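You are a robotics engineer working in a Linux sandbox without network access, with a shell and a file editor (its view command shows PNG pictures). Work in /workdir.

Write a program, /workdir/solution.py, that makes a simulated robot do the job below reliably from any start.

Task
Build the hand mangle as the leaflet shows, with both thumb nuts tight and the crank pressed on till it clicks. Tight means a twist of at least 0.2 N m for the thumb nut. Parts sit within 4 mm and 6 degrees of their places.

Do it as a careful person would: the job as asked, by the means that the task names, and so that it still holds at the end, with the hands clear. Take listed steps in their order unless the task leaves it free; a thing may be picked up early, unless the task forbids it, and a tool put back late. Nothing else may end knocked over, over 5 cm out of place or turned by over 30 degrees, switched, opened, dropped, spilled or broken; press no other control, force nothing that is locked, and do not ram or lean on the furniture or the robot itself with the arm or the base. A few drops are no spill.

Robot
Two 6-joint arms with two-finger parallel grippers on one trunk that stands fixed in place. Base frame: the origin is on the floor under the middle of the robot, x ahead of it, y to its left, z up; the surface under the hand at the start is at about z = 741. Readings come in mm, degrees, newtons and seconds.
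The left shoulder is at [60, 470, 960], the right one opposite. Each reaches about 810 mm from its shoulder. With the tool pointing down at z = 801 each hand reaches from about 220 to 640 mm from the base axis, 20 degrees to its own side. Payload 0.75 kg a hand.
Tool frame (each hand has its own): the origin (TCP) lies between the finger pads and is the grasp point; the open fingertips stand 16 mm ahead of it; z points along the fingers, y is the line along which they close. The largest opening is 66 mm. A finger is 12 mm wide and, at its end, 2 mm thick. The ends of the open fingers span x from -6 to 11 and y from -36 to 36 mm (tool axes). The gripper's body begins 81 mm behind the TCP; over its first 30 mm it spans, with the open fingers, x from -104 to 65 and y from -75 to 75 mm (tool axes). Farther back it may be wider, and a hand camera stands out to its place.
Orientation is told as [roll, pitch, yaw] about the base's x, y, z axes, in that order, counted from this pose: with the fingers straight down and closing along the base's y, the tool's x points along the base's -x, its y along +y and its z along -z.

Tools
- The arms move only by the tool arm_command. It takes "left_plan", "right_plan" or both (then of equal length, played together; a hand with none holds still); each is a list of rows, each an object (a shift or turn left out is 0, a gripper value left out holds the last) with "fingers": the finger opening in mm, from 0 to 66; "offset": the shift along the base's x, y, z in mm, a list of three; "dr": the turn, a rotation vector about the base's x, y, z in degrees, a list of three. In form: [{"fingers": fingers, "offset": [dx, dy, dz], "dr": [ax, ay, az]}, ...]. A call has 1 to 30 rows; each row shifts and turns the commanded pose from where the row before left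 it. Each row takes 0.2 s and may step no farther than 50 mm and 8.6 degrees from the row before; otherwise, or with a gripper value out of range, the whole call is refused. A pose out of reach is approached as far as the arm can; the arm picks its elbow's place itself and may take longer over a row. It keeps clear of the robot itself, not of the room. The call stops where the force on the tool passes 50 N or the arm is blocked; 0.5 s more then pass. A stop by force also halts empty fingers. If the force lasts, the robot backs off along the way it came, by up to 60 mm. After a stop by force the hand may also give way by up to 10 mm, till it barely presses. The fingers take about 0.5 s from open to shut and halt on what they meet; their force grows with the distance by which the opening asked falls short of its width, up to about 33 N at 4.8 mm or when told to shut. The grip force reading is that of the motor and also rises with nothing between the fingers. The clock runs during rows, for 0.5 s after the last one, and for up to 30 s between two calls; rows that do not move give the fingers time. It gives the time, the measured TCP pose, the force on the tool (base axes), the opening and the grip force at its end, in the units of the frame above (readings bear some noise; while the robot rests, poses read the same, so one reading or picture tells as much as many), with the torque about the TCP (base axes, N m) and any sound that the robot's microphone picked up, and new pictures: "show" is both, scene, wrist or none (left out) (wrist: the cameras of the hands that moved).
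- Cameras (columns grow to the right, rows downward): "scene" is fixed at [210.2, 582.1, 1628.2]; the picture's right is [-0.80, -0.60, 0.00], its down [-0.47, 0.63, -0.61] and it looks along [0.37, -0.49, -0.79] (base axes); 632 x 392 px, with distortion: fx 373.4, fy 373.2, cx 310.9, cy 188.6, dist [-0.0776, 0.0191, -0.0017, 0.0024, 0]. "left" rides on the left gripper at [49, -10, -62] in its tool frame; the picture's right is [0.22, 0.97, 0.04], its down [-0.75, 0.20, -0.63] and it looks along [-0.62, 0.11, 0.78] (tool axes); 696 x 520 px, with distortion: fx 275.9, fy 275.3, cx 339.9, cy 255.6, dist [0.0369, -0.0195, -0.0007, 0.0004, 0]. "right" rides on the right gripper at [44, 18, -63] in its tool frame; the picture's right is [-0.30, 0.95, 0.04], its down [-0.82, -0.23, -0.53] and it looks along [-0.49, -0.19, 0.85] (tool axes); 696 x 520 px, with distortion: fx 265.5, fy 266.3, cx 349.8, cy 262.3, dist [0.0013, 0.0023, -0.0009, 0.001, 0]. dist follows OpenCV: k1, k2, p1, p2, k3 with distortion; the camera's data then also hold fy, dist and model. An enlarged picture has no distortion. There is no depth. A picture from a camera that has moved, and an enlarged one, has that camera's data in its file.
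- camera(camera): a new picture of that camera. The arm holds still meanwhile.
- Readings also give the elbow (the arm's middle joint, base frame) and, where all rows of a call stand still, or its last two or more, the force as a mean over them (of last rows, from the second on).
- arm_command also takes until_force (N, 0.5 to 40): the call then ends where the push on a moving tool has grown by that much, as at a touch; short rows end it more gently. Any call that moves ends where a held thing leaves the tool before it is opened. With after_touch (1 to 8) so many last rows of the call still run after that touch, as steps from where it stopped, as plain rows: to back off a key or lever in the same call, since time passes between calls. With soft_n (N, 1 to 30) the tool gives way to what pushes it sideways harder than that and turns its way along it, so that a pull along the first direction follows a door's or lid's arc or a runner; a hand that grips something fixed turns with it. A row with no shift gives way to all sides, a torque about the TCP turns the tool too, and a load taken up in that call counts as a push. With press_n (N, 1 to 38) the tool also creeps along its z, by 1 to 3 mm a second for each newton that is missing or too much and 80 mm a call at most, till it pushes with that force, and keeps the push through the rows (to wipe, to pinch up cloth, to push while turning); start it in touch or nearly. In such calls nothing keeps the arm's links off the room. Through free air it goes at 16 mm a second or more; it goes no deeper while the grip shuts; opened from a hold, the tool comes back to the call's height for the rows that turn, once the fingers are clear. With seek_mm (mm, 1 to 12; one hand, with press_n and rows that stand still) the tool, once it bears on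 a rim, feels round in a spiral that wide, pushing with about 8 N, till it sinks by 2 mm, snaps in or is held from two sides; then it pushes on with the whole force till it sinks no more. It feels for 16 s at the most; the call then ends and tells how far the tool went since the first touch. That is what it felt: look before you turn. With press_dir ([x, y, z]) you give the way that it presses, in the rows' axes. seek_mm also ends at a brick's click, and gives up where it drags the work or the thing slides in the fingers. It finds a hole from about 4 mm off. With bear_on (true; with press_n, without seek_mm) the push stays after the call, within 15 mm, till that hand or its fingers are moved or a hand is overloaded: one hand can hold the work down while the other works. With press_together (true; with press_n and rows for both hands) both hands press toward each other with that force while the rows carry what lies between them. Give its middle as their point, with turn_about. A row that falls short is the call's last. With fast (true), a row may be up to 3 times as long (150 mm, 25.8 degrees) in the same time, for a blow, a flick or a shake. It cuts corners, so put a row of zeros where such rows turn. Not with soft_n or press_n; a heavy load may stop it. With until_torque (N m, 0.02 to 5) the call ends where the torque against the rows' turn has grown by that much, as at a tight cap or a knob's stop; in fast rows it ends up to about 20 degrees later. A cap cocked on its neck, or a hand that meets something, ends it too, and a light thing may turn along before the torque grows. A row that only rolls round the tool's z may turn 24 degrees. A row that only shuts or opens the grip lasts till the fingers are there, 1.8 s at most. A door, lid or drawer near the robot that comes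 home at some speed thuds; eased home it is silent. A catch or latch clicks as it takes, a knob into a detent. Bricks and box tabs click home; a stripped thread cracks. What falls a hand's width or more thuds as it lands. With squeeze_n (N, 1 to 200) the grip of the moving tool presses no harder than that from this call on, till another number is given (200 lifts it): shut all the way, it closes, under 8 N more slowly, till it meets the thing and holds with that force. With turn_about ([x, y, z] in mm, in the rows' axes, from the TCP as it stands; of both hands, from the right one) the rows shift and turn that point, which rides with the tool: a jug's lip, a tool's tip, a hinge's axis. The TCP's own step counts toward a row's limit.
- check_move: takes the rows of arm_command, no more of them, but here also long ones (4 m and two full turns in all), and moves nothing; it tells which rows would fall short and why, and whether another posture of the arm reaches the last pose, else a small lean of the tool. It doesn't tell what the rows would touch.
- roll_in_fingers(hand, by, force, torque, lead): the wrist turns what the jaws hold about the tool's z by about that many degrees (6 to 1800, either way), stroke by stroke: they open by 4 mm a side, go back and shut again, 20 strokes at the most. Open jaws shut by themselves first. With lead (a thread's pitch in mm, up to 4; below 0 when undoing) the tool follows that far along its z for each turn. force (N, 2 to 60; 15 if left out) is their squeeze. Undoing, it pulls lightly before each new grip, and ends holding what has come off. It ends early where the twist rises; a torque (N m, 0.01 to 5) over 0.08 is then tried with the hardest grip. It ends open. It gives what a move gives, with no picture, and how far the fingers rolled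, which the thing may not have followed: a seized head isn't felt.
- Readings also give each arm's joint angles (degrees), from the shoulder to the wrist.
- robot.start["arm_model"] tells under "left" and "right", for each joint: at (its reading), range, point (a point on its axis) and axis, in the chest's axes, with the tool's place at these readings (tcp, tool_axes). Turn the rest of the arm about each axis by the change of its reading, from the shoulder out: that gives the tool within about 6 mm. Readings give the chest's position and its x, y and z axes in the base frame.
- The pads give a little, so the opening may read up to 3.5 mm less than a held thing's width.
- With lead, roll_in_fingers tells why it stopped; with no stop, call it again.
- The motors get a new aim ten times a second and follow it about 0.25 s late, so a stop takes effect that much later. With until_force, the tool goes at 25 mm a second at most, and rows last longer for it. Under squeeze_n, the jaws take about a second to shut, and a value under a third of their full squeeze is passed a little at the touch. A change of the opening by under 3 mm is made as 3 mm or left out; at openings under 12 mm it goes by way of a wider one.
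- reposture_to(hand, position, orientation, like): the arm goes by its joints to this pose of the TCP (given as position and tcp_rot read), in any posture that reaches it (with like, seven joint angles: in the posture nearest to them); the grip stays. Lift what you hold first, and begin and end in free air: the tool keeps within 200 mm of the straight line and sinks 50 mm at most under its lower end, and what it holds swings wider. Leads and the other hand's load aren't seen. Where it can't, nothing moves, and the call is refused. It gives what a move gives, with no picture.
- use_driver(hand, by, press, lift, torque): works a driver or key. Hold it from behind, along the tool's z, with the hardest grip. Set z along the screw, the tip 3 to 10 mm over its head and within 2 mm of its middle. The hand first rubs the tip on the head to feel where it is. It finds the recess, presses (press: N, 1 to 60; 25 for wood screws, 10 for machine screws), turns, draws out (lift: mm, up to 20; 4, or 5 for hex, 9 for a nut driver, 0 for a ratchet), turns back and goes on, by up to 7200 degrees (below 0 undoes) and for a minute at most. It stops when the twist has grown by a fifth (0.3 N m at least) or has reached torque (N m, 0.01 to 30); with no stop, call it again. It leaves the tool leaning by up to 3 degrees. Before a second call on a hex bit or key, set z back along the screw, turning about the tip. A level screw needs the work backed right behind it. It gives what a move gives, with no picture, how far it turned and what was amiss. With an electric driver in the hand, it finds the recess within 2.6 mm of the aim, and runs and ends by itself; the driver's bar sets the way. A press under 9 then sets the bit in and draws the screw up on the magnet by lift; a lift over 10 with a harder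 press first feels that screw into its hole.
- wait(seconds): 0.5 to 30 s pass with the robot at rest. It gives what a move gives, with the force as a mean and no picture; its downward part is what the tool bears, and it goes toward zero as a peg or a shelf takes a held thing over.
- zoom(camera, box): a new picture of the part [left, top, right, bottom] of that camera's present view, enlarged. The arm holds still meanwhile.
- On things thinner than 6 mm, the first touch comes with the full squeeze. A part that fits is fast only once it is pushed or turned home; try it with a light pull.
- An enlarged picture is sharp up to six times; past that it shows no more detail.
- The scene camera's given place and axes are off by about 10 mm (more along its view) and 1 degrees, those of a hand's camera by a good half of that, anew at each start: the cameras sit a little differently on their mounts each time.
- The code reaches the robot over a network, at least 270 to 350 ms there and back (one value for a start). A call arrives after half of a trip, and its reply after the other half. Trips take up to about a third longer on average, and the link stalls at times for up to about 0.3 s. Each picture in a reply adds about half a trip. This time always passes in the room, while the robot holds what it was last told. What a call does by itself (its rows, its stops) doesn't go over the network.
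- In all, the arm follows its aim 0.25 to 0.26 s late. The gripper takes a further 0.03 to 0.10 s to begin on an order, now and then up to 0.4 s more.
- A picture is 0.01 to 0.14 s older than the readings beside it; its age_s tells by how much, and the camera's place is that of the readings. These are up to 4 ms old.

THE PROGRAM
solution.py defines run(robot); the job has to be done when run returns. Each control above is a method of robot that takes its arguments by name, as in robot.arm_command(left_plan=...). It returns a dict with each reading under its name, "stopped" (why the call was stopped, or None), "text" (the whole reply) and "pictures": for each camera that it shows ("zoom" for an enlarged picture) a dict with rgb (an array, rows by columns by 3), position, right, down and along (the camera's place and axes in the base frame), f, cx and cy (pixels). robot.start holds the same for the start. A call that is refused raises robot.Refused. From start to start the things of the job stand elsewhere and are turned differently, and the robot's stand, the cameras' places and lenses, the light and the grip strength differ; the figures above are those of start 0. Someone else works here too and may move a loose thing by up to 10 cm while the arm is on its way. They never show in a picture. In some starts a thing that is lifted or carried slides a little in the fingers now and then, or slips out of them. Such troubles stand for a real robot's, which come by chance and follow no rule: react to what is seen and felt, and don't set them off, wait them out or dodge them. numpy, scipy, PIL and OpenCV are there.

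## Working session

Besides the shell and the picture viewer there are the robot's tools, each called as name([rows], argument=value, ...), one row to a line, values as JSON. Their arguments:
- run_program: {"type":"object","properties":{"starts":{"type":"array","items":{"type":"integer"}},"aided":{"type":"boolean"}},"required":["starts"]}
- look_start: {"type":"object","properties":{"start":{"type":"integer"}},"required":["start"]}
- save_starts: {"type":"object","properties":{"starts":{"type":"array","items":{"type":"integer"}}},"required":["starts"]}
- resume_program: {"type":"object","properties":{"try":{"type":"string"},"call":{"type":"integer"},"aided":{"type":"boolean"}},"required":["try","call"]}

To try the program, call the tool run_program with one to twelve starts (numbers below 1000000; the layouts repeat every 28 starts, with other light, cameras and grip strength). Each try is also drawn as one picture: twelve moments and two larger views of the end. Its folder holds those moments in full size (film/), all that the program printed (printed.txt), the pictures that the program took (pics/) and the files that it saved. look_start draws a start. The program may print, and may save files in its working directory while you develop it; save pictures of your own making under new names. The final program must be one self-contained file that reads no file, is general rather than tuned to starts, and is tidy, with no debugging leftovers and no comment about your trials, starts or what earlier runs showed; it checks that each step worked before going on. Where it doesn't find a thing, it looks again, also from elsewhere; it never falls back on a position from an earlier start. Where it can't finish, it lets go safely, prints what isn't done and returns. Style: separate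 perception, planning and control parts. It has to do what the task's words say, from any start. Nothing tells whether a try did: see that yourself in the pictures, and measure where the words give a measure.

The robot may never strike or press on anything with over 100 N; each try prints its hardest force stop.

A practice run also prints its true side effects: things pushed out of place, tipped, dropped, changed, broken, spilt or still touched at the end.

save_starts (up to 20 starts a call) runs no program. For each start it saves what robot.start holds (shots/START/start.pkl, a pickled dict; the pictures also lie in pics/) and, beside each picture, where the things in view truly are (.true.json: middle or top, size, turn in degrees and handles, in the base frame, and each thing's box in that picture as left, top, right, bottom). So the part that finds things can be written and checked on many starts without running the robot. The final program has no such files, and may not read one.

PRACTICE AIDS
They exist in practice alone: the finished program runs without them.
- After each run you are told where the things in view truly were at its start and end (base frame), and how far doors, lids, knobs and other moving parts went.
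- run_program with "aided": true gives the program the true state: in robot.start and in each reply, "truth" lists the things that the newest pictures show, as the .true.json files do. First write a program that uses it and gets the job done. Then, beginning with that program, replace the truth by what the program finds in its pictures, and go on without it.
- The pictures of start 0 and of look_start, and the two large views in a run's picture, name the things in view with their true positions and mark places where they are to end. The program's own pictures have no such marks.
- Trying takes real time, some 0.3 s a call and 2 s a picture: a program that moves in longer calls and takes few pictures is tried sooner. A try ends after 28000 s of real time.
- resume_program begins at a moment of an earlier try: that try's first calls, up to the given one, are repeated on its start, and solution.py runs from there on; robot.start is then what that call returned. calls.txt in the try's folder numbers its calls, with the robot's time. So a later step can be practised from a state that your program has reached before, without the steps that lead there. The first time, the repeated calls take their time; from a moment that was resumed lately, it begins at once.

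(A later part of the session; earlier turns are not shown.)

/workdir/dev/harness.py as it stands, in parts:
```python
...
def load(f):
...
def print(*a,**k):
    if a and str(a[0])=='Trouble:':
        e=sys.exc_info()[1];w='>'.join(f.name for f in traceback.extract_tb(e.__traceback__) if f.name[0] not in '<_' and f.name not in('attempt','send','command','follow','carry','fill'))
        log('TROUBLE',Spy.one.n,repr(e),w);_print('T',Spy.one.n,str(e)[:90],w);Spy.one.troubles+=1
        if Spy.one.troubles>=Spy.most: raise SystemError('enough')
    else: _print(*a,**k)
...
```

View /workdir/runs/066_start145/film.png

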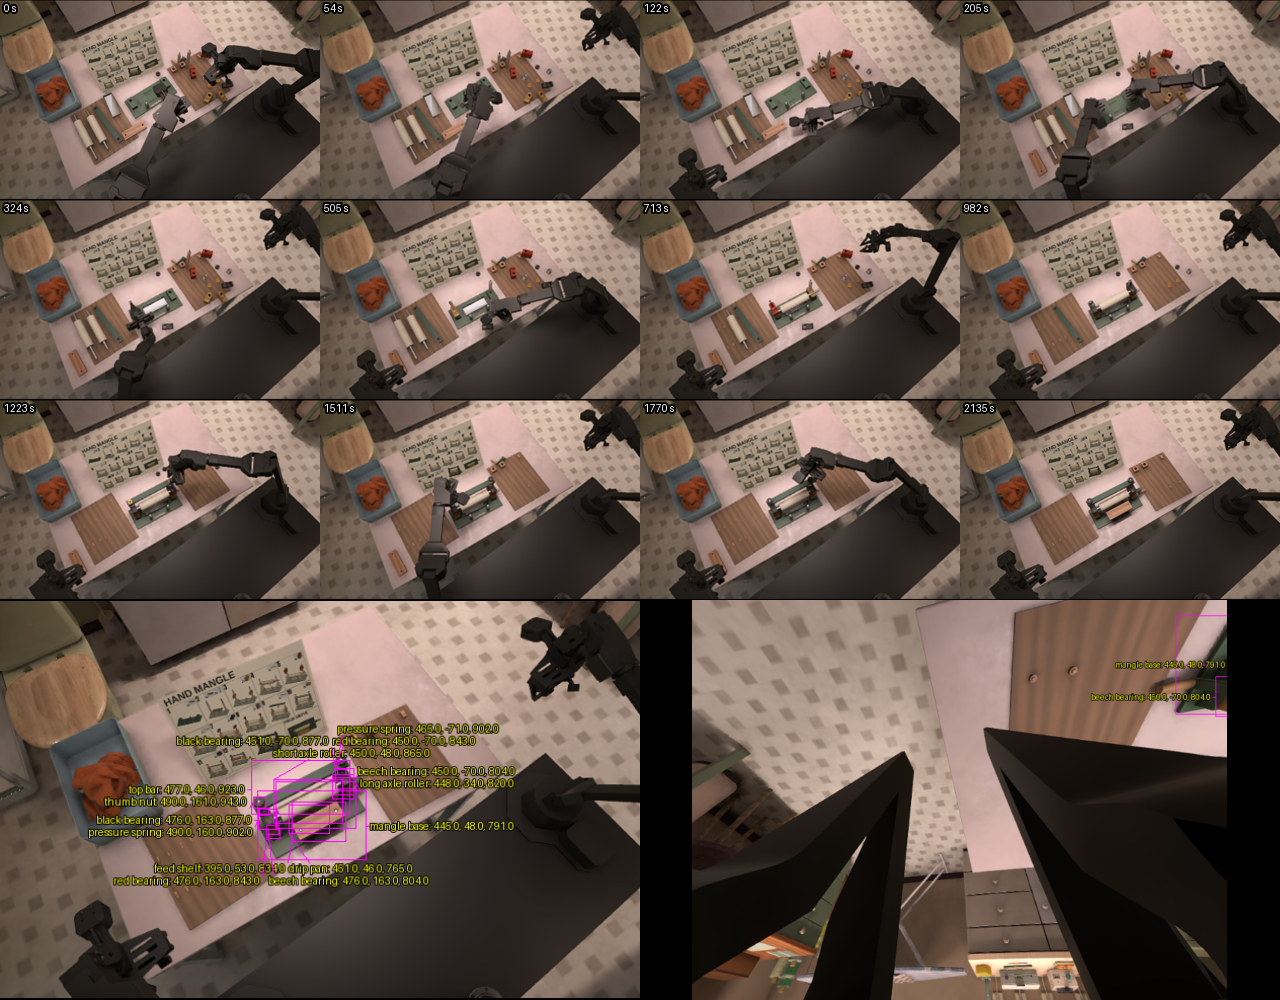

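```bash
cd /workdir; cat src/f3_route*; cat src/i_job*
```

```text
# =============================================================================
# Planning: routes through free air
# =============================================================================

def stride(linkage, postures):
    """The length of each step between postures, in mm, with turns counted at the rate that the arm allows."""
    tools = linkage.tool(np.asarray(postures))
    cosine = ((tools[1:, :3, :3] * tools[:-1, :3, :3]).sum((1, 2)) - 1) / 2
    return np.maximum(norm(np.diff(tools[:, :3, 3], axis=0), axis=1), np.arccos(np.clip(cosine, -1, 1)) * 50 / (8.6 * DEG))


def joint_line(a, b, hump=0.0):
    """Postures from a to b, with the shoulder raised by the hump half way."""
    shares = np.linspace(0, 1, int((np.abs(b - a) @ (600, 500, 400, 250, 250, 200) + 600 * hump) / 35) + 2)[:, None]
    return a + shares * (b - a) - hump * np.sin(np.pi * shares) * np.eye(6)[1]


def plan_route(scene, hand, start, end):
    """Postures that lead from one to another well clear of things, one for each row of a command."""
    unseen = [] if scene.things else [Solid(corners((200, -800, 0), (1000, 800, scene.level + 220)))]
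    room, balls = Room(scene, hand.held, extra=scene.other(hand).solids + unseen), hand.bulk()
    heavy = bool(hand.held) and hand.held.kind in ROLLERS

    def gaps(postures):
        return np.minimum(*room.clearance(hand, hand.tool_at(postures), balls))

    least = min(5.0, gaps(np.array([start, end])).min() - 1.5)
    stiffest = min(0.2, Linkage.slack(np.array([start, end])).min() - 0.05)

    def cost(postures):
        if Linkage.slack(postures).min() < stiffest:
            return np.inf
        risk = 1 + 40 * shortfall(gaps(postures), Room.FAR, least)
        overload = np.interp(hand.linkage.burden(postures[:-1], hand.held.kind.mass), (0.92, 0.94, 0.96), (0, 0.02, 0.5)) if heavy else 0
        hoisting = np.sum(overload * np.maximum(-np.diff(postures[:, 1]), 0))
        return (stride(hand.linkage, postures) + 1e-6) @ np.maximum(risk[1:], risk[:-1]) + 1e5 * hoisting

    def exits(q):
        tool = hand.tool_at(q)
        inward = unit((hand.linkage.shoulder - tool[:3, 3]) * (1, 1, 0))
        ways = [q[None]] + [joint_line(q, q - angle * DEG * np.eye(6)[1]) for angle in (10, 20, 35)]
        slants = [unit(steepness * Z - X) for steepness in (0, 1, 4) if heavy]
        for way, length in itertools.product((Z, -tool[:3, 2], unit(Z + inward), inward, *slants), (20, 50, 120, 200)[not heavy:]):
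            ways.append(hand.posture(np.array([shift(*way * step) @ tool for step in np.linspace(0, length, length // 20 + 1)])))
        for flex, tuck in itertools.product((-12, 0), (25, 45)) if heavy else ():
            tucked = q + np.array([0, 0, flex, 0, tuck, 0]) * DEG
            ways += [np.r_[joint_line(q, tucked), joint_line(tucked, tucked + np.array([0, -20, bend, 0, 0, 0]) * DEG)] for bend in (10, 30)]
        return [(price, way) for price, way in zip(map(cost, ways), ways) if np.isfinite(price)]

    options = []
    for (out_cost, out), (in_cost, into), hump in itertools.product(exits(start), exits(end), np.array([0, 12, 25, 40]) * DEG):
        between = joint_line(out[-1], into[-1], hump)
        options.append((out_cost + in_cost + stride(hand.linkage, between).sum(), out_cost + in_cost, out, between, into))
    best, route = np.inf, None
    for bound, ends, out, between, into in sorted(options, key=lambda option: option[0]):
        if bound > best - 100:
            break
        total = ends + cost(between)
        if total < best:
            best, route = total, np.r_[out, between, into[::-1]]
    if route is None:
        raise Trouble(f'the {hand.name} arm finds no free route')
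    pace = np.clip(2 * gaps(route), 16, 45)
    times = stride(hand.linkage, route) / np.minimum(pace[1:], pace[:-1])
    ticks = np.r_[0, np.cumsum(np.maximum(times, np.abs(np.diff(route[:, 2])) / (0.14 * (route[1:, 2] - 10 * DEG))))]
    rows = np.linspace(0, ticks[-1], int(ticks[-1]) + 2)[1:]
    return np.transpose([np.interp(rows, ticks, angles) for angles in route.T])


def plan_vantage(scene, shot, tool, points):
    """A pose near this one from which the camera sees the points past the held part, as this picture shows that."""
    hand = shot.hand
    steps = np.array([(far * np.cos(angle), far * np.sin(angle), up)
                      for far, angle, up in itertools.product((25, 45, 70), np.arange(12) * np.pi / 6, (0, 30))])
    tools = np.array([shift(*step) @ tool for step in steps])
    then = hand.tool_at(shot.reading)
    held = hand.held.kind.shape.placed(then @ hand.held.local)
    seen = [shot.shows(apply(then @ inverse(T), points), held).mean() for T in tools]
    gaps = np.minimum(*Room(scene, hand.held).clearance(hand, tools, hand.bulk()))
    costs = norm(steps, axis=1) / 300 - seen + shortfall(gaps, 15, 7) + shortfall(Linkage.slack(hand.posture(tools)), 1.5, 0.8)
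    return tools[costs.argmin()] if np.isfinite(costs.min()) else tool


def plan_views(scene, hand, thing, distance, count):
    """Poses from which a hand's camera sees a thing from some distance, from sides as different as can be."""
    if not count:
        return []
    tools = np.array([leaning(0, 0, 0, *angles) for angles in itertools.product(range(0, 360, 30), (10, 35, 60), range(0, 360, 45))])
    rays = (tools @ hand.camera.local)[:, :3, :3] @ unit((0, -0.3, 1))
    eyes = thing.middle - distance * rays
    tools[:, :3, 3] = eyes - (tools @ hand.camera.local)[:, :3, 3]
    good = (Linkage.slack(hand.posture(tools)) > 0.6) & (lean_of(rays) < 55 * DEG)
    if good.any():
        good[good] = np.minimum(*Room(scene, hand.held).clearance(hand, tools[good], hand.bulk())) > 20
    screens, points = scene.bodies(thing), apply(thing.pose, thing.kind.shape.core)
    merits = np.array([1 - np.any([solid.hides(points, eye, -1) for solid in screens], 0).mean() for eye in eyes[good]])
    views, taken = [], [unit(thing.middle - hand.camera.pose[:3, 3])]
    for _ in range(min(count, good.sum())):
        best = (merits - (rays[good] @ np.transpose(taken)).max(1)).argmax()
        views.append(tools[good][best])
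        taken.append(rays[good][best])
    return views
# =============================================================================
# The job
# =============================================================================

VIEWS = {'right': [(290, -490, 1070, -140, 5, 130), (450, -560, 1100, -180, 0, 90), (350, -100, 1070, -30, 35, 170),
                   (390, -140, 1060, -10, 30, -20), (440, 0, 1040, 100, 40, 150), (560, -170, 1100, 60, 30, 140),
                   (520, -230, 1040, 110, 50, -160), (400, -270, 1050, 60, 50, -170), (340, -340, 1080, -80, 10, -170)],
         'left': [(500, 480, 1060, 110, 5, -150), (500, 140, 1040, 30, 40, 140), (380, 120, 1030, 60, 25, 170),
                  (350, 0, 1030, -30, 40, 0), (390, 130, 1050, -100, 45, -120), (480, 190, 1080, -90, 50, 170),
                  (290, 430, 1100, -80, 50, -110)]}


@contextmanager
def noting_failure(thing, grip):
    try:
        yield
    except Trouble:
        thing.failed_grips.append(grip)
        raise


class Job:
    def __init__(self, robot):
        self.scene, self.steps, self.arms = Scene(robot.start), leaflet_steps(), {}
        for hand in self.scene.hands.values():
            self.arms[hand] = Arm(robot, self.scene, hand, self.arms.values())
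        self.lost, self.searching, self.chance = True, False, np.random.default_rng(0)

    def arm_for(self, hand):
        """This hand's arm, with the other one out of its way."""
        for arm in self.arms.values():
            if arm.hand is not hand:
                arm.park()
        return self.arms[hand]

    def tour(self, hand):
        """Pictures of the whole table from a hand's camera; while a thing isn't found, from other places each time."""
        arm, pictures = self.arm_for(hand), []
        arm.park()
        arm.fingers(WIDEST)
        for view in VIEWS[hand.name]:
            varied = leaning(*view + self.searching * self.chance.uniform(-1, 1, 6) * (35, 35, 15, 20, 8, 15))
            arm.travel(varied if Linkage.slack(hand.posture(varied)) > 0.8 else leaning(*view))
            pictures.append(arm.robot.camera(camera=hand.name)['pictures'][hand.name])
        arm.park()
        return pictures

    def close_ups(self, things):
        """Pictures of some things from nearby and from several sides."""
        for hand, arm in self.arms.items():
            for thing in () if hand.held else things:
                for view in plan_views(self.scene, hand, thing, 160 + 0.8 * thing.kind.shape.radius, 3):
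                    self.arm_for(hand).travel(view)
                    yield arm.snap()

    def survey(self):
        """Finds the base, the parts and the table; later on, finds again what has moved, and takes a closer look at that."""
        scene, first, shots = self.scene, len(self.scene.things) < 2, []
        for hand in reversed(self.arms):
            if not hand.held:
                pictures = self.tour(hand)
                if first:
                    hand.align_camera(pictures)
                shots += [Shot(hand, data) for data in pictures]
        self.searching = True
        if first:
            scene.explore(shots)
        doubtful = [] if first else scene.recheck(shots)
        shots += self.close_ups(doubtful + [scene.the(board) for board in BOARDS if scene.missing()])
        gone = [thing for thing in doubtful if thing.loose or not scene.stays(shots, thing)]
        self.searching = bool(set(gone) & set(scene.find_anew(shots, gone)) or scene.missing())
        for thing in scene.things:
            thing.missed = False
        self.lost = False

    def carry(self, thing, *demands):
        """Takes a part and puts it down again, as the first carry of its plan says; returns False if there is no plan."""
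        for _ in range(7):
            carries = plan_carries(self.scene, thing, *demands)
            if not carries:
                break
            arm = self.arm_for(carries[0].hand)
            with noting_failure(thing, carries[0].grip):
                if not thing.holder:
                    pick(arm, thing, carries[0])
                elif carries[0].stop.giver:
                    hand_over(arm, self.arms[carries[1].hand], thing, *carries[:2])
                else:
                    put(arm, thing, carries[0])
                    return True
        if carries or thing.holder:
            raise Trouble(f'no hand gets a useful hold of the {thing.kind.name}')
        return False

    def pairs(self):
        """The empty seats in their order, each with the part that is to go there, or None."""
        pairs = []
        for step in self.steps:
            seats = [seat for seat in step if not self.scene.part_in(seat)]
            parts = [thing for thing in self.scene.things if thing.kind is step[0].kind and thing.loose]
            pairs += zip(seats, sorted(parts, key=lambda thing: (not thing.holder, -thing.middle[1])) + [None, None])
        return pairs

    def lay_out(self, site, blocking=(), lanes=()):
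        """Moves the blocking parts out of some lanes, and those that the mangle would wall in if it were built on this site.

        Returns whether any has been moved.
        """
        scene, pairs, any_moved = self.scene, [pair for pair in self.pairs() if pair[1]], False
        for seat, thing in pairs:
            before = itertools.takewhile(lambda other: other is not seat, itertools.chain(*self.steps))
            built = BASE.shape.placed(site) + [solid for other in before for solid in other.kind.shape.placed(site @ other.place)]
            bare = Room(scene, *(other for other in scene.things if other.kind not in FIXTURES), extra=built)
            later = Access(scene, thing, bare).cost
            if thing in blocking or (later > 4 and later > Access(scene, thing, Room(scene, thing)).cost + 3):
                any_moved |= self.carry(thing, seat_stops(site, seat), [*built, *lanes], bare)
        return any_moved

    def make_room(self):
        """Slides the base into good reach, by stages as long as only one hand gets at it."""
        base = self.scene.the(BASE)
        for _ in range(3):
            site, blocking = plan_base_shift(self.scene)
            if np.allclose(site, base.pose, atol=5):
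                return
            self.lay_out(site, blocking, [base_lane(base.pose, site)])
            carries = plan_base_grips(self.scene, site)
            self.arm_for(carries[0].hand)
            slide_base([self.arms[carry.hand] for carry in carries], base, carries)
            if len(carries) > 1:
                return

    def draw_near(self, thing):
        """Slides a part into better reach if it could at best be taken far askew."""
        plan = Access(self.scene, thing, Room(self.scene, *self.scene.lying())).cost > 13 and plan_slide(self.scene, thing)
        if plan:
            slide(self.arm_for(plan[0]), thing, *plan[1:])

    def clear_way(self, thing):
        """Moves the parts that keep the hands from a thing; failing that, they are all planned for more daringly from now on."""
        scene = self.scene
        access = Access(scene, thing, Room(scene, *scene.lying()))
        blocking = [other for other in scene.lying() if other is not thing and access.barred_by(other.solids)]
        lane = Solid(np.r_[access.balls[:, :3], corners(thing.middle - 50, thing.middle + 50)])
        if not (blocking and self.lay_out(scene.the(BASE).pose, blocking, [lane])):
            for part in (thing, *blocking):
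                part.grace = min(part.grace + 0.7, 2)
            raise Lost(f'no hand can bring the {thing.kind.name} to its place')

    def fill(self, seat):
        """Brings a part into a seat unless there is one, and returns it."""
        for number in range(7):
            if self.scene.part_in(seat):
                return self.scene.part_in(seat)
            thing = dict(self.pairs())[seat]
            if thing is None:
                raise Lost(f"the {seat.kind.name} isn't to be seen")
            if not (number or thing.holder):
                self.draw_near(thing)
            if not self.carry(thing, seat_stops(self.scene.the(BASE).pose, seat)):
                self.clear_way(thing)
        raise Trouble(f"the {seat.kind.name} doesn't get nearer to its place")

    def tighten(self, seat):
        nut = self.fill(seat)
        hand, stroke = plan_stroke(self.scene, nut)
        with noting_failure(nut, stroke[0]):
            screw_down(self.arm_for(hand), nut, stroke)

    def hang(self, seat):
        crank = self.fill(seat)
        for near_enough in (3.5, 3.5, 3.5, 5, 10, 10, 10):
            if abs(swing_of(crank)) < near_enough * DEG:
                return
            carry, angle = plan_swing(self.scene, crank)
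            swing(self.arm_for(carry.hand), crank, carry, angle)
        raise Trouble("the crank doesn't hang down")

    def free_hands(self, wholly):
        """Lets go of all but a carried part, and of that too if asked or if it isn't seen in the fingers."""
        for hand, arm in self.arms.items():
            if hand.emptied:
                self.scene.drop(hand)
            if arm.shut and not hand.held:
                let_go(arm, min(hand.opening + 14, WIDEST))
        for hand, arm in self.arms.items():
            if hand.held and (wholly or self.scene.observe(arm.snap(), hand.held)):
                self.lost = True
                lay_aside(self.arm_for(hand))

    def attempt(self, action, *arguments, tries=12):
        """Does something, and after a trouble puts things right and tries again; returns whether it has worked."""
        for number in range(tries):
            try:
                self.free_hands(wholly=number % 2 == 0)
                if self.lost or any(thing.missed for thing in self.scene.things):
                    self.survey()
                action(*arguments)
                return True
            except (Trouble, np.linalg.LinAlgError) as trouble:
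                print('Trouble:', trouble)
                self.lost |= isinstance(trouble, Lost) or number % 4 == 3
        return False

    def build(self):
        """Goes through the leaflet's steps, as far as they can be done."""
        self.attempt(self.make_room, tries=6)
        for step in self.steps:
            self.attempt(lambda: self.lay_out(self.scene.the(BASE).pose), tries=2)
            if not all(self.attempt(self.fill, seat) for seat in step):
                return
            for seat in step:
                if seat.kind is NUT:
                    self.attempt(self.tighten, seat, tries=8)
                if seat.kind is CRANK:
                    self.attempt(self.hang, seat, tries=4)

    def stand_clear(self):
        for action in (lambda: self.free_hands(wholly=True), *(arm.park for arm in self.arms.values())):
            try:
                action()
            except Trouble as trouble:
                print('Trouble:', trouble)

    def undone(self):
        for seat in itertools.chain(*self.steps):
            part = self.scene.part_in(seat)
            if not part or (part.kind not in (PAN, POST, CRANK) and part.misfit > 2):
                yield f"a {seat.kind.name} isn't in its place"
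            elif part.kind is NUT and not part.fast:
                yield "a thumb nut isn't tight"


def run(robot):
    job = Job(robot)
    try:
        job.build()
    finally:
        job.stand_clear()
        undone = list(job.undone())
        print('Not done: ' + '; '.join(undone) if undone else 'The mangle is built.')
```

```bash
cd /workdir; ls -ld --time-style=full-iso runs/066_*; for r in 066_start168 066_start145 065_start137 065_start141; do echo $r; ls -l --time-style=full-iso runs/$r | head; ls -lrt --time-style=full-iso runs/$r/pics | sed -n '2p;200p;600p;$p'; done; uptime; ps aux --sort=-%cpu | head -8; df -h /workdir | tail -1; free -m
```

```text
drwxr-xr-x 4 agent agent 4096 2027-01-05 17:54:49.014085695 +0000 runs/066_start145
drwxr-xr-x 4 agent agent 4096 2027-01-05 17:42:33.022054652 +0000 runs/066_start168
066_start168
total 1644
-rw-r--r-- 1 agent agent   24685 1970-01-01 00:00:00.000000000 +0000 calls.txt
drwxr-xr-x 2 agent agent    4096 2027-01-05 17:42:32.934054649 +0000 film
-rw-r--r-- 1 agent agent 1450943 1970-01-01 00:00:00.000000000 +0000 film.png
drwxr-xr-x 2 agent agent   24576 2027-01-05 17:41:26.875772346 +0000 pics
-rw-r--r-- 1 agent agent      91 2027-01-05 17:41:30.626052021 +0000 printed.txt
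-rw-r--r-- 1 agent agent  167880 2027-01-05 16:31:45.063545043 +0000 solution.py
-rw-r--r-- 1 agent agent 471679 1970-01-01 00:00:00.000000000 +0000 998_right.png
-rw-r--r-- 1 agent agent 453219 1970-01-01 00:00:00.000000000 +0000 653_right.png
-rw-r--r-- 1 agent agent 471187 1970-01-01 00:00:00.000000000 +0000 1018_right.png
-rw-r--r-- 1 agent agent    274 1970-01-01 00:00:00.000000000 +0000 000_left.json
066_start145
total 1680
-rw-r--r-- 1 agent agent   25091 1970-01-01 00:00:00.000000000 +0000 calls.txt
drwxr-xr-x 2 agent agent    4096 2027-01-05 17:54:48.898085691 +0000 film
-rw-r--r-- 1 agent agent 1483181 1970-01-01 00:00:00.000000000 +0000 film.png
drwxr-xr-x 2 agent agent   24576 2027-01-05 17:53:36.219464743 +0000 pics
-rw-r--r-- 1 agent agent      57 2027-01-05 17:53:39.798082776 +0000 printed.txt
-rw-r--r-- 1 agent agent  167880 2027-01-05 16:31:46.406112313 +0000 solution.py
-rw-r--r-- 1 agent agent 449715 1970-01-01 00:00:00.000000000 +0000 998_right.png
-rw-r--r-- 1 agent agent 384373 1970-01-01 00:00:00.000000000 +0000 613_left.png
-rw-r--r-- 1 agent agent 452114 1970-01-01 00:00:00.000000000 +0000 1011_right.png
-rw-r--r-- 1 agent agent    273 1970-01-01 00:00:00.000000000 +0000 000_left.json
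065_start137
total 1632
-rw-r--r-- 1 agent agent   23816 1970-01-01 00:00:00.000000000 +0000 calls.txt
drwxr-xr-x 2 agent agent    4096 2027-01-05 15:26:04.465709273 +0000 film
-rw-r--r-- 1 agent agent 1447408 1970-01-01 00:00:00.000000000 +0000 film.png
drwxr-xr-x 2 agent agent   20480 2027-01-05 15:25:15.259187495 +0000 pics
-rw-r--r-- 1 agent agent      21 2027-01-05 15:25:18.869707350 +0000 printed.txt
-rw-r--r-- 1 agent agent  167790 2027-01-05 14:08:14.901615730 +0000 solution.py
-rw-r--r-- 1 agent agent 463178 1970-01-01 00:00:00.000000000 +0000 997_right.png
-rw-r--r-- 1 agent agent 482607 1970-01-01 00:00:00.000000000 +0000 622_right.png
-rw-r--r-- 1 agent agent 405325 1970-01-01 00:00:00.000000000 +0000 035_left.png
-rw-r--r-- 1 agent agent    272 1970-01-01 00:00:00.000000000 +0000 000_left.json
065_start141
total 1808
-rw-r--r-- 1 agent agent   34271 1970-01-01 00:00:00.000000000 +0000 calls.txt
drwxr-xr-x 2 agent agent    4096 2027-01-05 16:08:54.725817682 +0000 film
-rw-r--r-- 1 agent agent 1593744 1970-01-01 00:00:00.000000000 +0000 film.png
drwxr-xr-x 2 agent agent   36864 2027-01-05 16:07:34.526244179 +0000 pics
-rw-r--r-- 1 agent agent     456 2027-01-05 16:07:38.293814458 +0000 printed.txt
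-rw-r--r-- 1 agent agent  167790 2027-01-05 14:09:39.199020854 +0000 solution.py
-rw-r--r-- 1 agent agent 503651 1970-01-01 00:00:00.000000000 +0000 998_left.png
-rw-r--r-- 1 agent agent 496444 1970-01-01 00:00:00.000000000 +0000 705_right.png
-rw-r--r-- 1 agent agent 468198 1970-01-01 00:00:00.000000000 +0000 1437_right.png
-rw-r--r-- 1 agent agent    271 1970-01-01 00:00:00.000000000 +0000 000_left.json
 17:55:22 up 1 day, 10:48,  0 users,  load average: 0.06, 0.04, 0.04
USER       PID %CPU %MEM    VSZ   RSS TTY      STAT START   TIME COMMAND
root     24646  0.7  0.0      0     0 ?        I    13:45   1:54 [kdamond.0]
root         1  0.5  0.3  67960 15720 ?        S<Ll Jan04  10:43 /process_api --firecracker-init --addr 0.0.0.0:2024 --max-ws-buffer-size 32768 --block-local-connections --log-vsock-port 5002 --control-vsock-port 5001 --listen-vsock-port 2024 --tcp-readiness-only --auth-required
root     25571  0.0  0.0      0     0 ?        I    17:54   0:00 [kworker/1:0-virtio_vsock]
root        43  0.0  0.0      0     0 ?        SN   Jan04   0:20 [khugepaged]
root        15  0.0  0.0      0     0 ?        I    Jan04   0:16 [rcu_preempt]
root     25535  0.0  0.0      0     0 ?        I    16:43   0:00 [kworker/0:2-events]
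/dev/vda        252G   30G   52G  37% /
               total        used        free      shared  buff/cache   available
Mem:            3984         394        3450          13         419        3590
Swap:              0           0           0
```

```bash
cd /workdir; for r in 136 151 143; do echo == $r; awk '$4=="camera"{ if ($1-p>6) printf "%s ", $1; p=$1 } $4=="roll_in_fingers"{printf "R%s ", $1} END{print ""}' runs/065_start$r/calls.txt; done; cat dev/mont2.py; cat runs/065_start151/pics/700*json; echo; cat src/f1_plan* | sed -n 1,110p
```

```text
== 136
144 189 218 281 313 339 387 417 443 491 519 762 822 
== 151
71 131 164 213 309 342 369 414 434 508 539 558 625 829 
== 143
429 533 
"mont2.py run width ranges[:step]: a sheet of a clean run's pictures"
import sys,glob,cv2,numpy as np
d=glob.glob('/workdir/runs/%s*'%sys.argv[1])[0];ims=[]
w=int(sys.argv[2]);cols=1400//w
P=sorted((int(f.split('/')[-1].split('_')[0]),f) for f in glob.glob(d+'/pics/*.png'))
for n in sys.argv[3:]:
    n,_,st=n.partition(':');a,b=int(n.split('-')[0]),int(n.split('-')[-1])
    for k,f in [p for p in P if a<=p[0]<=b][::int(st or 1)]:
        im=cv2.resize(cv2.imread(f),(w,w*3//4),interpolation=cv2.INTER_AREA);cv2.putText(im,f.split('/')[-1].replace('_','')[:len(str(k).zfill(3))+1],(3,14),0,.5,(0,255,255),1);ims.append(im)
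while len(ims)%cols: ims.append(ims[0]*0)
cv2.imwrite('/workdir/m.png',np.vstack([np.hstack(ims[i:i+cols]) for i in range(0,len(ims),cols)]))
{"position": [494.1, 531.9, 1131.9], "right": [0.9887, 0.0197, -0.1491], "down": [0.0965, -0.8433, 0.5287], "along": [-0.1153, -0.5371, -0.8356], "f": 297.7, "cx": 355.5, "cy": 263.2, "fy": 297.9, "dist": [-0.0354, -0.0006, -0.0009, -0.0007, 0], "model": "radial", "age_s": 0.029}
# =============================================================================
# Planning: clearance and grips
# =============================================================================

STANDOFF = 75.0
HEADROOM = 18.0


class Room:
    """What hands and carried parts have to keep clear of."""

    FAR = 25.0

    def __init__(self, scene, *without, extra=()):
        self.level = scene.level
        self.boards = [thing.solids[0] for thing in scene.things if thing.kind in BOARDS]
        self.bodies = [*STAND, *scene.bodies(*without), *extra]

    @classmethod
    def gaps(cls, centres, radii, solids):
        """For each set of balls, its least gap to the solids."""
        sets, count = centres.shape[:2]
        centres, radii = centres.reshape(-1, 3), np.tile(radii, sets)
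        order = np.argsort(centres[:, 2] - radii)
        centres, radii = centres[order], radii[order]
        lows, highs = (centres - radii[:, None] - cls.FAR).T.copy(), (centres + radii[:, None] + cls.FAR).T.copy()
        gaps = np.full(sets, cls.FAR)
        for solid in solids:
            low, high = solid.box
            n = np.searchsorted(lows[2], high[2])
            near = np.flatnonzero((lows[0, :n] < high[0]) & (highs[0, :n] > low[0]) & (lows[1, :n] < high[1]) & (highs[1, :n] > low[1]))
            if len(near):
                np.minimum.at(gaps, order[near] // count, solid.distance(centres[near]) - radii[near])
        return gaps

    def clearance(self, hand, tools, balls):
        """For each tool pose, how far the balls on it and the forearm keep from the bodies, and from the floors."""
        centres = (tools[:, :3, :3] @ balls[:, :3].T + tools[:, :3, 3:]).transpose(0, 2, 1)
        joints = hand.linkage.chain(hand.linkage.joints(tools))[1]
        forearm = joints[:, 3:4] + np.array([[0.15], [0.3], [0.5]]) * (joints[:, 2:3] - joints[:, 3:4])
        centres, radii = np.concatenate([centres, forearm], 1), np.r_[balls[:, 3], 34, 34, 34]
        floors = np.minimum((centres[..., 2] - radii).min(1) - self.level, self.gaps(centres, radii, self.boards))
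        return self.gaps(centres, radii, self.bodies), floors


def shortfall(value, wanted, least):
    """A cost that is 0 at the wanted value, 1 at the least one and infinite below that."""
    return np.where(value < least, np.inf, (np.maximum(wanted - value, 0) / (wanted - least)) ** 2)


def lean_of(directions):
    return np.arccos(np.clip(-directions[..., 2], -1, 1))


@lru_cache(maxsize=None)
def family_costs(gripper, kind):
    """What each family of grips costs by itself; infinite where the part is in the hand's way."""
    pinches, grips = kind.grips
    balls = np.array([gripper.balls(pinch.width + 8) for pinch in pinches])
    centres = balls[..., :3] @ grips[:, 0, :3, :3].transpose(0, 2, 1) + grips[:, :1, :3, 3]
    clear = Room.gaps(centres, balls[0, :, 3], kind.shape.solids) > 2
    return np.where(clear, [pinch.cost for pinch in pinches], np.inf)


@dataclass(eq=False)
class Stop:
    """A pose at which a part is taken or left, and the shift that takes it clear of there.

    play is how much wider than the part the fingers open; skew turns and tilts them against it.
    With a giver, that hand holds the part in the air for the other one, and each keeps to its side of the robot's middle.
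    """
    pose: np.ndarray
    way: np.ndarray
    toll: float = 0.0
    seat: Seat = None
    play: float = 14.0
    skew: tuple = (0.0, 0.0)
    giver: Hand = None

    def opening(self, pinch):
        return float(np.clip(pinch.width + self.play, 13, WIDEST))

    def span(self, pinch):
        """The opening at which the fingers meet the part, askew as they are."""
        yaw, tilt = np.abs(self.skew)
        return pinch.width / np.cos(yaw) + 12 * np.tan(yaw) + 24 * tilt

    def risk(self, pinch):
        """What it costs that the fingers may not open wide enough, or not both meet their faces."""
        return 12 * shortfall(2 * pinch.run - pinch.width * np.tan(abs(self.skew[0])), 12, 7) if self.span(pinch) < WIDEST - 9 else np.inf

    def tools(self, grips):
        tools = self.pose @ grips
        if any(self.skew):
            tips = tools[:, :3] @ (PAD_MIDDLE, 0, FINGERTIP - 4, 1)
            tilts = Rotation.from_rotvec(self.skew[1] * unit(np.cross(Z, tools[:, :3, 1]))).as_matrix()
            tools[:, :3, 3] -= tips
            tools[:, :3] = spins(2, self.skew[0]) @ tilts @ tools[:, :3]
            tools[:, :3, 3] += tips
        return tools


class Grips:
    """The grips on a part by family and symmetry; those like one that has failed cost more.

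    If the part is held, the last family is the present grip, which is judged mildly.
    """

    def __init__(self, scene, thing):
        self.kind, self.hands = thing.kind, list(scene.hands.values())
```

```bash
cd /workdir; sed -n 1,190p src/f2_plan*; sed -n 20,107p src/g2_arm*; cat dev/hl.py | head -40
```

```text
# =============================================================================
# Planning: carrying parts, by way of the table where one grip won't do
# =============================================================================

class FloorMap:
    """For each cell of the table, the height of the floor and how far it runs on level and free."""

    CELL = 3.0
    LOW, SIZE = np.array([150, -750]), (500, 230)

    def __init__(self, scene, bodies):
        self.height = np.zeros(self.SIZE, np.float32)
        for solid in (scene.the(kind).solids[0] for kind in FLOORS):
            self._paint(solid, solid.box[1][2])
        for solid in bodies:
            self._paint(solid, 0)
        self.free = sum(self.CELL * cv2.distanceTransform(np.uint8(self.height == height), cv2.DIST_L2, 5)
                        for height in np.unique(self.height)[1:])

    def _paint(self, solid, height):
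        cells = np.rint((solid.vertices[:, :2] - self.LOW) / self.CELL).astype(np.int32)
        cv2.fillConvexPoly(self.height, cv2.convexHull(cells), float(height))

    def cells(self, points):
        cells = np.clip(np.rint((points[..., :2] - self.LOW) / self.CELL).astype(int), 0, np.array(self.SIZE[::-1]) - 1)
        return cells[..., 1], cells[..., 0]


def footprint(points):
    """Points that cover the shadow of a set of points."""
    hull = points[ConvexHull(points[:, :2]).vertices] * (1, 1, 0)
    rim = np.concatenate([np.linspace(a, b, int(norm(b - a) / 12) + 1, endpoint=False) for a, b in zip(hull, np.roll(hull, 1, 0))])
    return np.concatenate([hull.mean(0) + share * (rim - hull.mean(0)) for share in (1, 0.6, 0.2)])


def free_stops(scene, thing, bodies):
    """Poses in which a part can be put down: for each turn of it, the roomiest one in each patch of the table."""
    kind = thing.kind
    chocks = [scene.the(LEFT_BOARD).solids[0]] if kind.shape.radius < 60 else []
    floor = FloorMap(scene, [*bodies, *chocks])
    patches = np.array(list(itertools.product(range(230, 680, 56), range(-616, 616, 56), [0])))
    places = patches[:, None] + np.array(list(itertools.product(range(0, 56, 14), range(0, 56, 14), [0])))
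    stops = []
    for number, down in enumerate(kind.downs[1:] if kind is POST else kind.downs[:1 if thing.tilt < 0.7 else None]):
        for yaw in np.arange(0, kind.span(down) - 0.01, (15 if kind.shape.radius > 60 else 30) * DEG):
            rest = turn(Z, yaw) @ kind.rest(down)
            free = floor.free[floor.cells(places[:, :, None] + footprint(apply(rest, kind.shape.vertices)))].min(2)
            for patch, gaps in zip(places, free):
                if gaps.max() >= 12:
                    place = patch[gaps.argmax()]
                    toll = 5 + 2 * shortfall(gaps.max(), 30, 12) + 3 * bool(number)
                    stops.append(Stop(shift(*place[:2], floor.height[floor.cells(place)]) @ rest, 12 * Z, toll))
    return stops


def meeting_stops(scene, kind):
    """Poses in which a part can be handed over."""
    turns = [turn(X, pitch * DEG) @ turn(Z, yaw) for pitch in range(-45, 46, 15) for yaw in (0, np.pi) if kind.waist]
    return [Stop(shift(*(330, 0, scene.level + 260) - apply(T, kind.waist)) @ T, Z, 7, giver=hand) for T in turns for hand in scene.hands.values()]


@dataclass
class Carry:
    """One pick and put: grip is the tool's pose on the part, goal the part's pose as it is left."""
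    hand: Hand
    pinch: Pinch
    grip: np.ndarray
    source: Stop
    stop: Stop
    goal: np.ndarray

    def tool(self, T):
        """The tool's pose for taking the part where it has this pose."""
        return T @ inverse(self.source.pose) @ self.source.tools(self.grip[None])[0]


def origins(thing):
    """The ways to take a part from where it lies: squarely, with little play, or askew."""
    way = thing.lift * Z
    skews = [skew for skew in itertools.product((0, -20, 20, -38, 38), (0, -12, 12, -22, 22)) if any(skew)]
    return [Stop(thing.pose, way), Stop(thing.pose, way, 2, play=7),
            *(Stop(thing.pose, way, 5 + (yaw / 20) ** 2 + (tilt / 12) ** 2, None, 18 + 0.4 * abs(yaw), (yaw * DEG, tilt * DEG))
              for yaw, tilt in skews)]


class Access:
    """The cheapest way to take a part in some room: its cost, and the balls that the hand sweeps."""

    def __init__(self, scene, thing, room):
        grips, self.cost, self.balls = Grips(scene, thing), np.inf, np.zeros((1, 4))
        for stop in origins(thing):
            costs = grips.costs(stop, room) + stop.toll if stop.toll < self.cost else self.cost
            if np.min(costs) < self.cost:
                hand, family, symmetry = np.unravel_index(costs.argmin(), (2, *grips.poses.shape[:2]))
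                tool, balls = stop.tools(grips.poses[family])[symmetry], grips.hands[hand].gripper.balls(stop.opening(grips.pinches[family]))
                self.balls = np.concatenate([np.c_[apply(tool, balls[:, :3] - back * Z), balls[:, 3]] for back in (0, STANDOFF / 2, STANDOFF)])
                self.cost = costs.min()

    def barred_by(self, solids):
        return Room.gaps(self.balls[None, :, :3], self.balls[:, 3], solids)[0] < 8


def plan_carries(scene, thing, goals, future=(), goal_room=None, direct=False):
    """The cheapest carries that bring a part to one of the goals.

    The search is a shortest path over stops; a stop's clearance is only worked out once a path leads through it.
    Given solids that will be there in future, the part is first put down clear of them.
    """
    grips, room, later = Grips(scene, thing), Room(scene, thing), Room(scene, thing, extra=future)
    starts = origins(thing)[:1 if thing.holder else None]
    stops, first, last = [*starts, *goals], len(starts), len(starts) + len(goals)
    exact = {0: grips.present()} if thing.holder else {}
    detour = bool(future) or bool(not direct and thing.holder and thing.holder.skew > 7 * DEG)
    costs = []

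    def cheapest(most):
        table, tolls = np.array(costs), np.array([stop.toll for stop in stops])
        gives = np.repeat([[stop.giver is hand for hand in grips.hands] for stop in stops], len(grips.pinches), 1)
        taking, leaving = np.where(gives, np.inf, table), np.where(gives[:, ::-1], np.inf, table)
        reached = np.where(np.arange(len(stops)) < first, tolls, np.inf)
        paths, best = [[] for _ in stops], (np.inf, [])
        for length in range(most):
            sources = (reached[:, None] + taking).argmin(0)
            totals = reached[sources] + taking[sources, np.arange(table.shape[1])] + leaving
            reached = np.where(gives.any(1) & bool(future and not length), np.inf, totals.min(1) + tolls)
            paths = [paths[sources[way]] + [(sources[way], way, end)] for end, way in enumerate(totals.argmin(1))]
            end = first + reached[first:last].argmin()
            if length >= detour and reached[end] < best[0]:
                best = (reached[end], paths[end])
            reached[:last] = np.inf
        return best

    def search(most):
        costs.extend(exact[n].min(1) if n in exact else grips.costs(stops[n]).min(1) + 0.4 for n in range(len(costs), len(stops)))
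        while True:
            cost, path = cheapest(most)
            unchecked = {n for source, _, end in path for n in (source, end)} - set(exact)
            if not unchecked:
                return cost, path
            for n in unchecked:
                exact[n] = grips.costs(stops[n], room if n < first else (goal_room or room) if n < last else later)
                costs[n] = exact[n].min(1)

    cost, path = search(1)
    if not direct and cost > np.min(costs[:first]) + np.min(costs[first:]) + 6:
        stops += free_stops(scene, thing, later.bodies) + meeting_stops(scene, thing.kind)
        if thing.kind is LONG_ROLLER and not thing.holder:
            stops.append(Stop(turn(Z, np.pi, thing.pose[:3, 3]) @ thing.pose, 15 * Z, 4))
        cost, path = search(4)
    carries = []
    for source, way, end in path:
        hand, family = divmod(way, len(grips.pinches))
        taken, left = (grips.poses[family, exact[n][way].argmin()] for n in (source, end))
        carries.append(Carry(grips.hands[hand], grips.pinches[family], taken, stops[source], stops[end], stops[end].pose @ left @ inverse(taken)))
    return carries


def plan_aside(scene, thing):
    """The best carry of a held part to anywhere on the table, or to just above it if the fingers stand out too far.

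    If need be, a part that has swung in the fingers comes down aslant, so that the table turns it back, or on one end.
    """
    stops, shape = free_stops(scene, thing, Room(scene, thing).bodies), thing.kind.shape

    def raised(stop, rise, share):
        slant = blend(np.eye(4), thing.holder.grip @ thing.local, share)
        dip = norm(apply(slant - np.eye(4), shape.vertices), axis=1).max()
        return replace(stop, pose=shift(z=rise) @ stop.pose @ slant, way=stop.way + dip * Z)

    def tipped(stop, angle, axis):
        T = turn(axis, angle * DEG, apply(stop.pose, shape.middle)) @ stop.pose
        return replace(stop, pose=shift(z=apply(stop.pose, shape.vertices)[:, 2].min() - apply(T, shape.vertices)[:, 2].min()) @ T)

    ways = [(raised, *how) for how in ((0, 0), (8, 0), (4, 0.3), (6, 0.6), (16, 0), (8, 1))]
    for change, *how in ways + list(itertools.product([tipped], (15, -15, 30, -30, 50, -50), (X, Y))):
        for carry in plan_carries(scene, thing, [change(stop, *how) for stop in stops], direct=True):
            return carry
    raise Trouble(f'there is no room to put the {thing.kind.name} down')


def plan_poke(hand, room, tip, way):
    """The tool's best pose for moving the shut fingertips from a point by a shift, or None."""
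    out = tip - hand.linkage.shoulder
    tools = np.array([leaning(*tip, np.arctan2(out[1], out[0]) / DEG + aside, *angles) @ shift(-PAD_MIDDLE, 0, -FINGERTIP)
                      for aside, *angles in itertools.product((0, -12, 12), range(-24, 61, 4), range(0, 360, 30))])
    path = np.array([shift(*share * way) @ tools for share in (0, 0.5, 1)])
    costs = (shortfall(Linkage.slack(hand.posture(path)).min(0), 1.5, 0.6)
             + lean_of(tools[:, :3, 2]) + lean_of(tools[:, :3, :3] @ unit(-hand.gripper.lens)))
    good = np.isfinite(costs)
    if good.any():
        self.reply, self.reading = reply, hand.linkage.joints(tool_reading(reply, hand.name))
        hand.opening = reply[hand.name + '_gripper_width']
        hand.follow(self.reading)
        if reply['stopped']:
            self.servo.restart(self.reading)

    def command(self, plans, **until):
        """Plays plans; returns True if they were ended early, which is a trouble but at a click or a given condition."""
        try:
            reply = self.robot.arm_command(**plans, **until)
        except self.robot.Refused as refusal:
            for arm in self.pair:
                arm.servo.restart(arm.reading)
            raise Trouble(f'a move is refused: {refusal}') from refusal
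        for arm in self.pair:
            arm.take_in(reply)
        click = any(sound in str(reply.get('heard')) for sound in ('snap', 'click'))
        self.clicked |= click
        if reply['stopped'] and not click and (not until or 'limit' in reply['stopped']):
            raise Lost(reply['stopped'])
        if self.hand.emptied:
            raise Lost(f'the {self.hand.held.kind.name} has slipped out of the fingers')
        return bool(reply['stopped'])

    def send(self, rows, **until):
        return any(self.command({self.hand.name + '_plan': rows[first:first + self.ROWS]}, **until) for first in range(0, len(rows), self.ROWS))

    @property
    def aim(self):
        """The pose in which the tool would rest in free air."""
        return self.hand.tool_at(self.servo.aim)

    def line(self, tools, pace):
        """Postures that lead straight from pose to pose, by about pace mm each, as far as the arm reaches."""
        path = [self.aim]
        for tool in tools:
            start = path[-1]
            twist = twist_between(start, tool, start[:3, 3])
            count = int(max(norm(twist[:3]), 150 * norm(twist[3:])) / pace) + 1
            path += [blend(start, tool, (step + 1) / count) for step in range(count)]
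        postures = self.hand.posture(np.array(path))
        slack = Linkage.slack(postures)
        for first in np.flatnonzero(slack < min(slack[0] - 0.1, -0.1))[:1]:
            postures[first:] = postures[first - 1]
        return postures[1:]

    def about_tool(self, moves):
        """The postures for poses given against the aim; a mere roll leaves all joints but the last at rest."""
        linkage, offsets = self.hand.linkage, self.hand.joints.offsets
        return linkage.joints(linkage.tool(self.servo.aim + offsets) @ moves) - offsets

    def follow(self, postures):
        """Goes through these postures; with a load too heavy for the shoulder to lift, the hand tilts a little instead."""
        linkage, q, postures = self.hand.linkage, self.servo.aim, np.array(postures)
        if linkage.burden(q, self.servo.mass) > 0.95:
            axes, _, tool = linkage.chain(q)
            tilt = np.linalg.solve(linkage.jacobian(q, tool[:3, 3]), np.r_[0, 0, 0, axes[1]])
            lowest = np.maximum.accumulate(np.maximum(postures[:, 1], q[1]))
            postures += np.outer(lowest - postures[:, 1], tilt / tilt[1])
        self.send(self.servo.rows(postures))

    def push(self, *tools, pace=7):
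        """Aims at these poses in turn, though the hand may be in touch with something."""
        self.follow(self.line(tools, pace))

    def glide(self, *tools, pace=15):
        """Goes straight through free air."""
        self.push(*tools, pace=pace)
        self.servo.learn(self.reading)

    def run_up(self, tool, onward):
        """Comes to a pose with each joint already moving as it will onward, so that its play is taken up."""
        *postures, last = self.line([shift(*-4 * onward) @ tool], 8)
        end = self.hand.posture(tool)
        back = last - 0.35 * DEG * np.sign(end - last)
        self.follow([*postures, back, *np.linspace(back, end, 4)])
        self.servo.learn(self.reading)

    def travel(self, tool, short_by=0):
        """Goes to a pose by a free route, or till it is within some distance of it and can still lift its load."""
        route = plan_route(self.scene, self.hand, self.servo.aim, self.hand.posture(tool))
        if short_by:
            far = norm((self.hand.tool_at(route) - tool)[:, :3, 3], axis=1) >= short_by
            route = route[:len(np.trim_zeros(far & (self.hand.linkage.burden(route, self.servo.mass) < 0.9), 'b'))]
        if len(route):
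            self.send(self.servo.rows(route))
            self.servo.learn(self.reading)

from lib import *
import lib
exec(compile(open('/workdir/dev/harness.py').read(),'harness','exec'),lib.__dict__)
from lib import *
def rundir(r): return sorted(glob.glob('/workdir/runs/%s*'%r))[0]
```

```bash
cd /workdir; ls runs/065_start136/pics/*.png | sed 's/.*\///' | sort -n | awk -F_ '$1>=700 && $1<=1166' | wc -l; python dev/mont2.py 065_start136 175 730-1166:3; cp m.png m1.png; grep -n "STAND" src/*.py | head; grep -n "TABLE =" -A3 src/b2*; python - <<'E'
import json,glob
for r,a,b in (('143',40,110),('151',520,700)):
    P=sorted((int(f.split('/')[-1].split('_')[0]),f) for f in glob.glob(f'/workdir/runs/065_start{r}/pics/*.json'))
    print(r,' '.join(f"{k}{f.split('_')[-1][0]}{[round(v) for v in json.load(open(f))['position']]}".replace(' ','') for k,f in P if a<=k<=b))
E
```

```text
187
src/b1_robot.py:9:STAND = [Solid(corners((-200, -700, 765), (189, 700, 838)))] + [Solid(corners((0, y - 65, 835), (125, y + 65, 1020))) for y in (-470, 470)]
src/e1_detect.py:19:        self.images = images or [self._directions(picture, picture.mask([*STAND, *known])) for picture in pictures]
src/f1_plan.py:5:STANDOFF = 75.0
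src/f1_plan.py:17:        self.bodies = [*STAND, *scene.bodies(*without), *extra]
src/f1_plan.py:149:                others = np.array([lifts[0] @ tools[good], tools[good] @ shift(z=-STANDOFF)])
src/f1_plan.py:161:                path = np.concatenate([alike @ shift(z=-back) for back in (0, 20, 45, STANDOFF)] + [lift @ alike for lift in lifts])
src/f2_plan.py:96:                self.balls = np.concatenate([np.c_[apply(tool, balls[:, :3] - back * Z), balls[:, 3]] for back in (0, STANDOFF / 2, STANDOFF)])
src/f2_plan.py:319:    path = [scene.the(BASE).pose @ holds @ shift(z=-back) for back in (0, 25, STANDOFF)]
src/h1_skills.py:31:    standoff, there = carry.tool(thing.pose) @ shift(z=-STANDOFF), False
src/h1_skills.py:52:def let_go(arm, opening, retreat=STANDOFF - 15):
243:TABLE = Kind('table', table_shape())
244-LEAFLET = Kind('leaflet', leaflet_shape())
245-LEFT_BOARD = Kind('left board', left_board_shape(), symmetries=repeats(Z, 2))
246-RIGHT_BOARD = Kind('right board', right_board_shape())
143 40l[356,150,1126] 42l[511,207,1158] 45l[244,447,1168] 49r[340,42,912] 51r[334,49,860] 56r[332,57,870] 59r[407,-581,857] 65r[414,-580,888] 70l[374,-93,939] 72l[370,-112,892] 77l[371,-126,900] 84r[287,-537,1130] 86r[443,-613,1164] 89r[358,-107,1151] 91r[315,-134,1090] 94r[431,-11,1135] 96r[544,-155,1193] 98r[556,-245,1128] 100r[414,-302,1137] 103r[329,-379,1150] 107l[493,534,1128] 110l[465,177,1108]
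151 520r[526,-353,885] 522r[267,-248,882] 525r[367,-283,940] 527r[370,-301,898] 531r[372,-312,904] 534r[398,-278,1018] 536r[454,-132,1090] 538r[441,-153,1090] 540r[442,-153,1073] 542r[442,-151,1075] 546r[440,-147,1044] 548r[461,-150,1041] 550r[468,-149,1038] 558r[472,-150,938] 560r[475,-149,936] 562r[473,-148,935] 567r[466,-150,996] 571l[550,279,919] 573l[566,286,879] 577l[583,293,893] 580l[383,-34,1084] 582l[414,-43,959] 591l[410,-42,931] 595l[384,-17,979] 599r[678,-416,908] 601r[698,-431,872] 610r[282,-530,1139] 612r[435,-600,1167] 614r[342,-100,1154] 617r[311,-125,1093] 619r[424,-2,1121] 621r[540,-150,1183] 623r[554,-235,1112] 625r[405,-294,1124] 627r[322,-370,1153] 631l[497,530,1134] 633l[460,168,1120] 635l[369,150,1118] 637l[278,41,1044] 639l[345,161,1112] 641l[488,202,1148] 643l[229,453,1161] 648r[679,-428,908] 650r[705,-441,872] 654r[722,-450,882] 656r[321,-163,878] 661r[302,-127,893] 666l[311,-109,892] 668l[332,-135,863] 672l[342,-152,872] 680r[285,-530,1139] 682r[436,-601,1167] 684r[342,-99,1156] 686r[311,-125,1092] 688r[425,-2,1121] 690r[541,-150,1185] 692r[554,-235,1108] 694r[405,-294,1124] 696r[321,-370,1153] 700l[494,532,1132]
```

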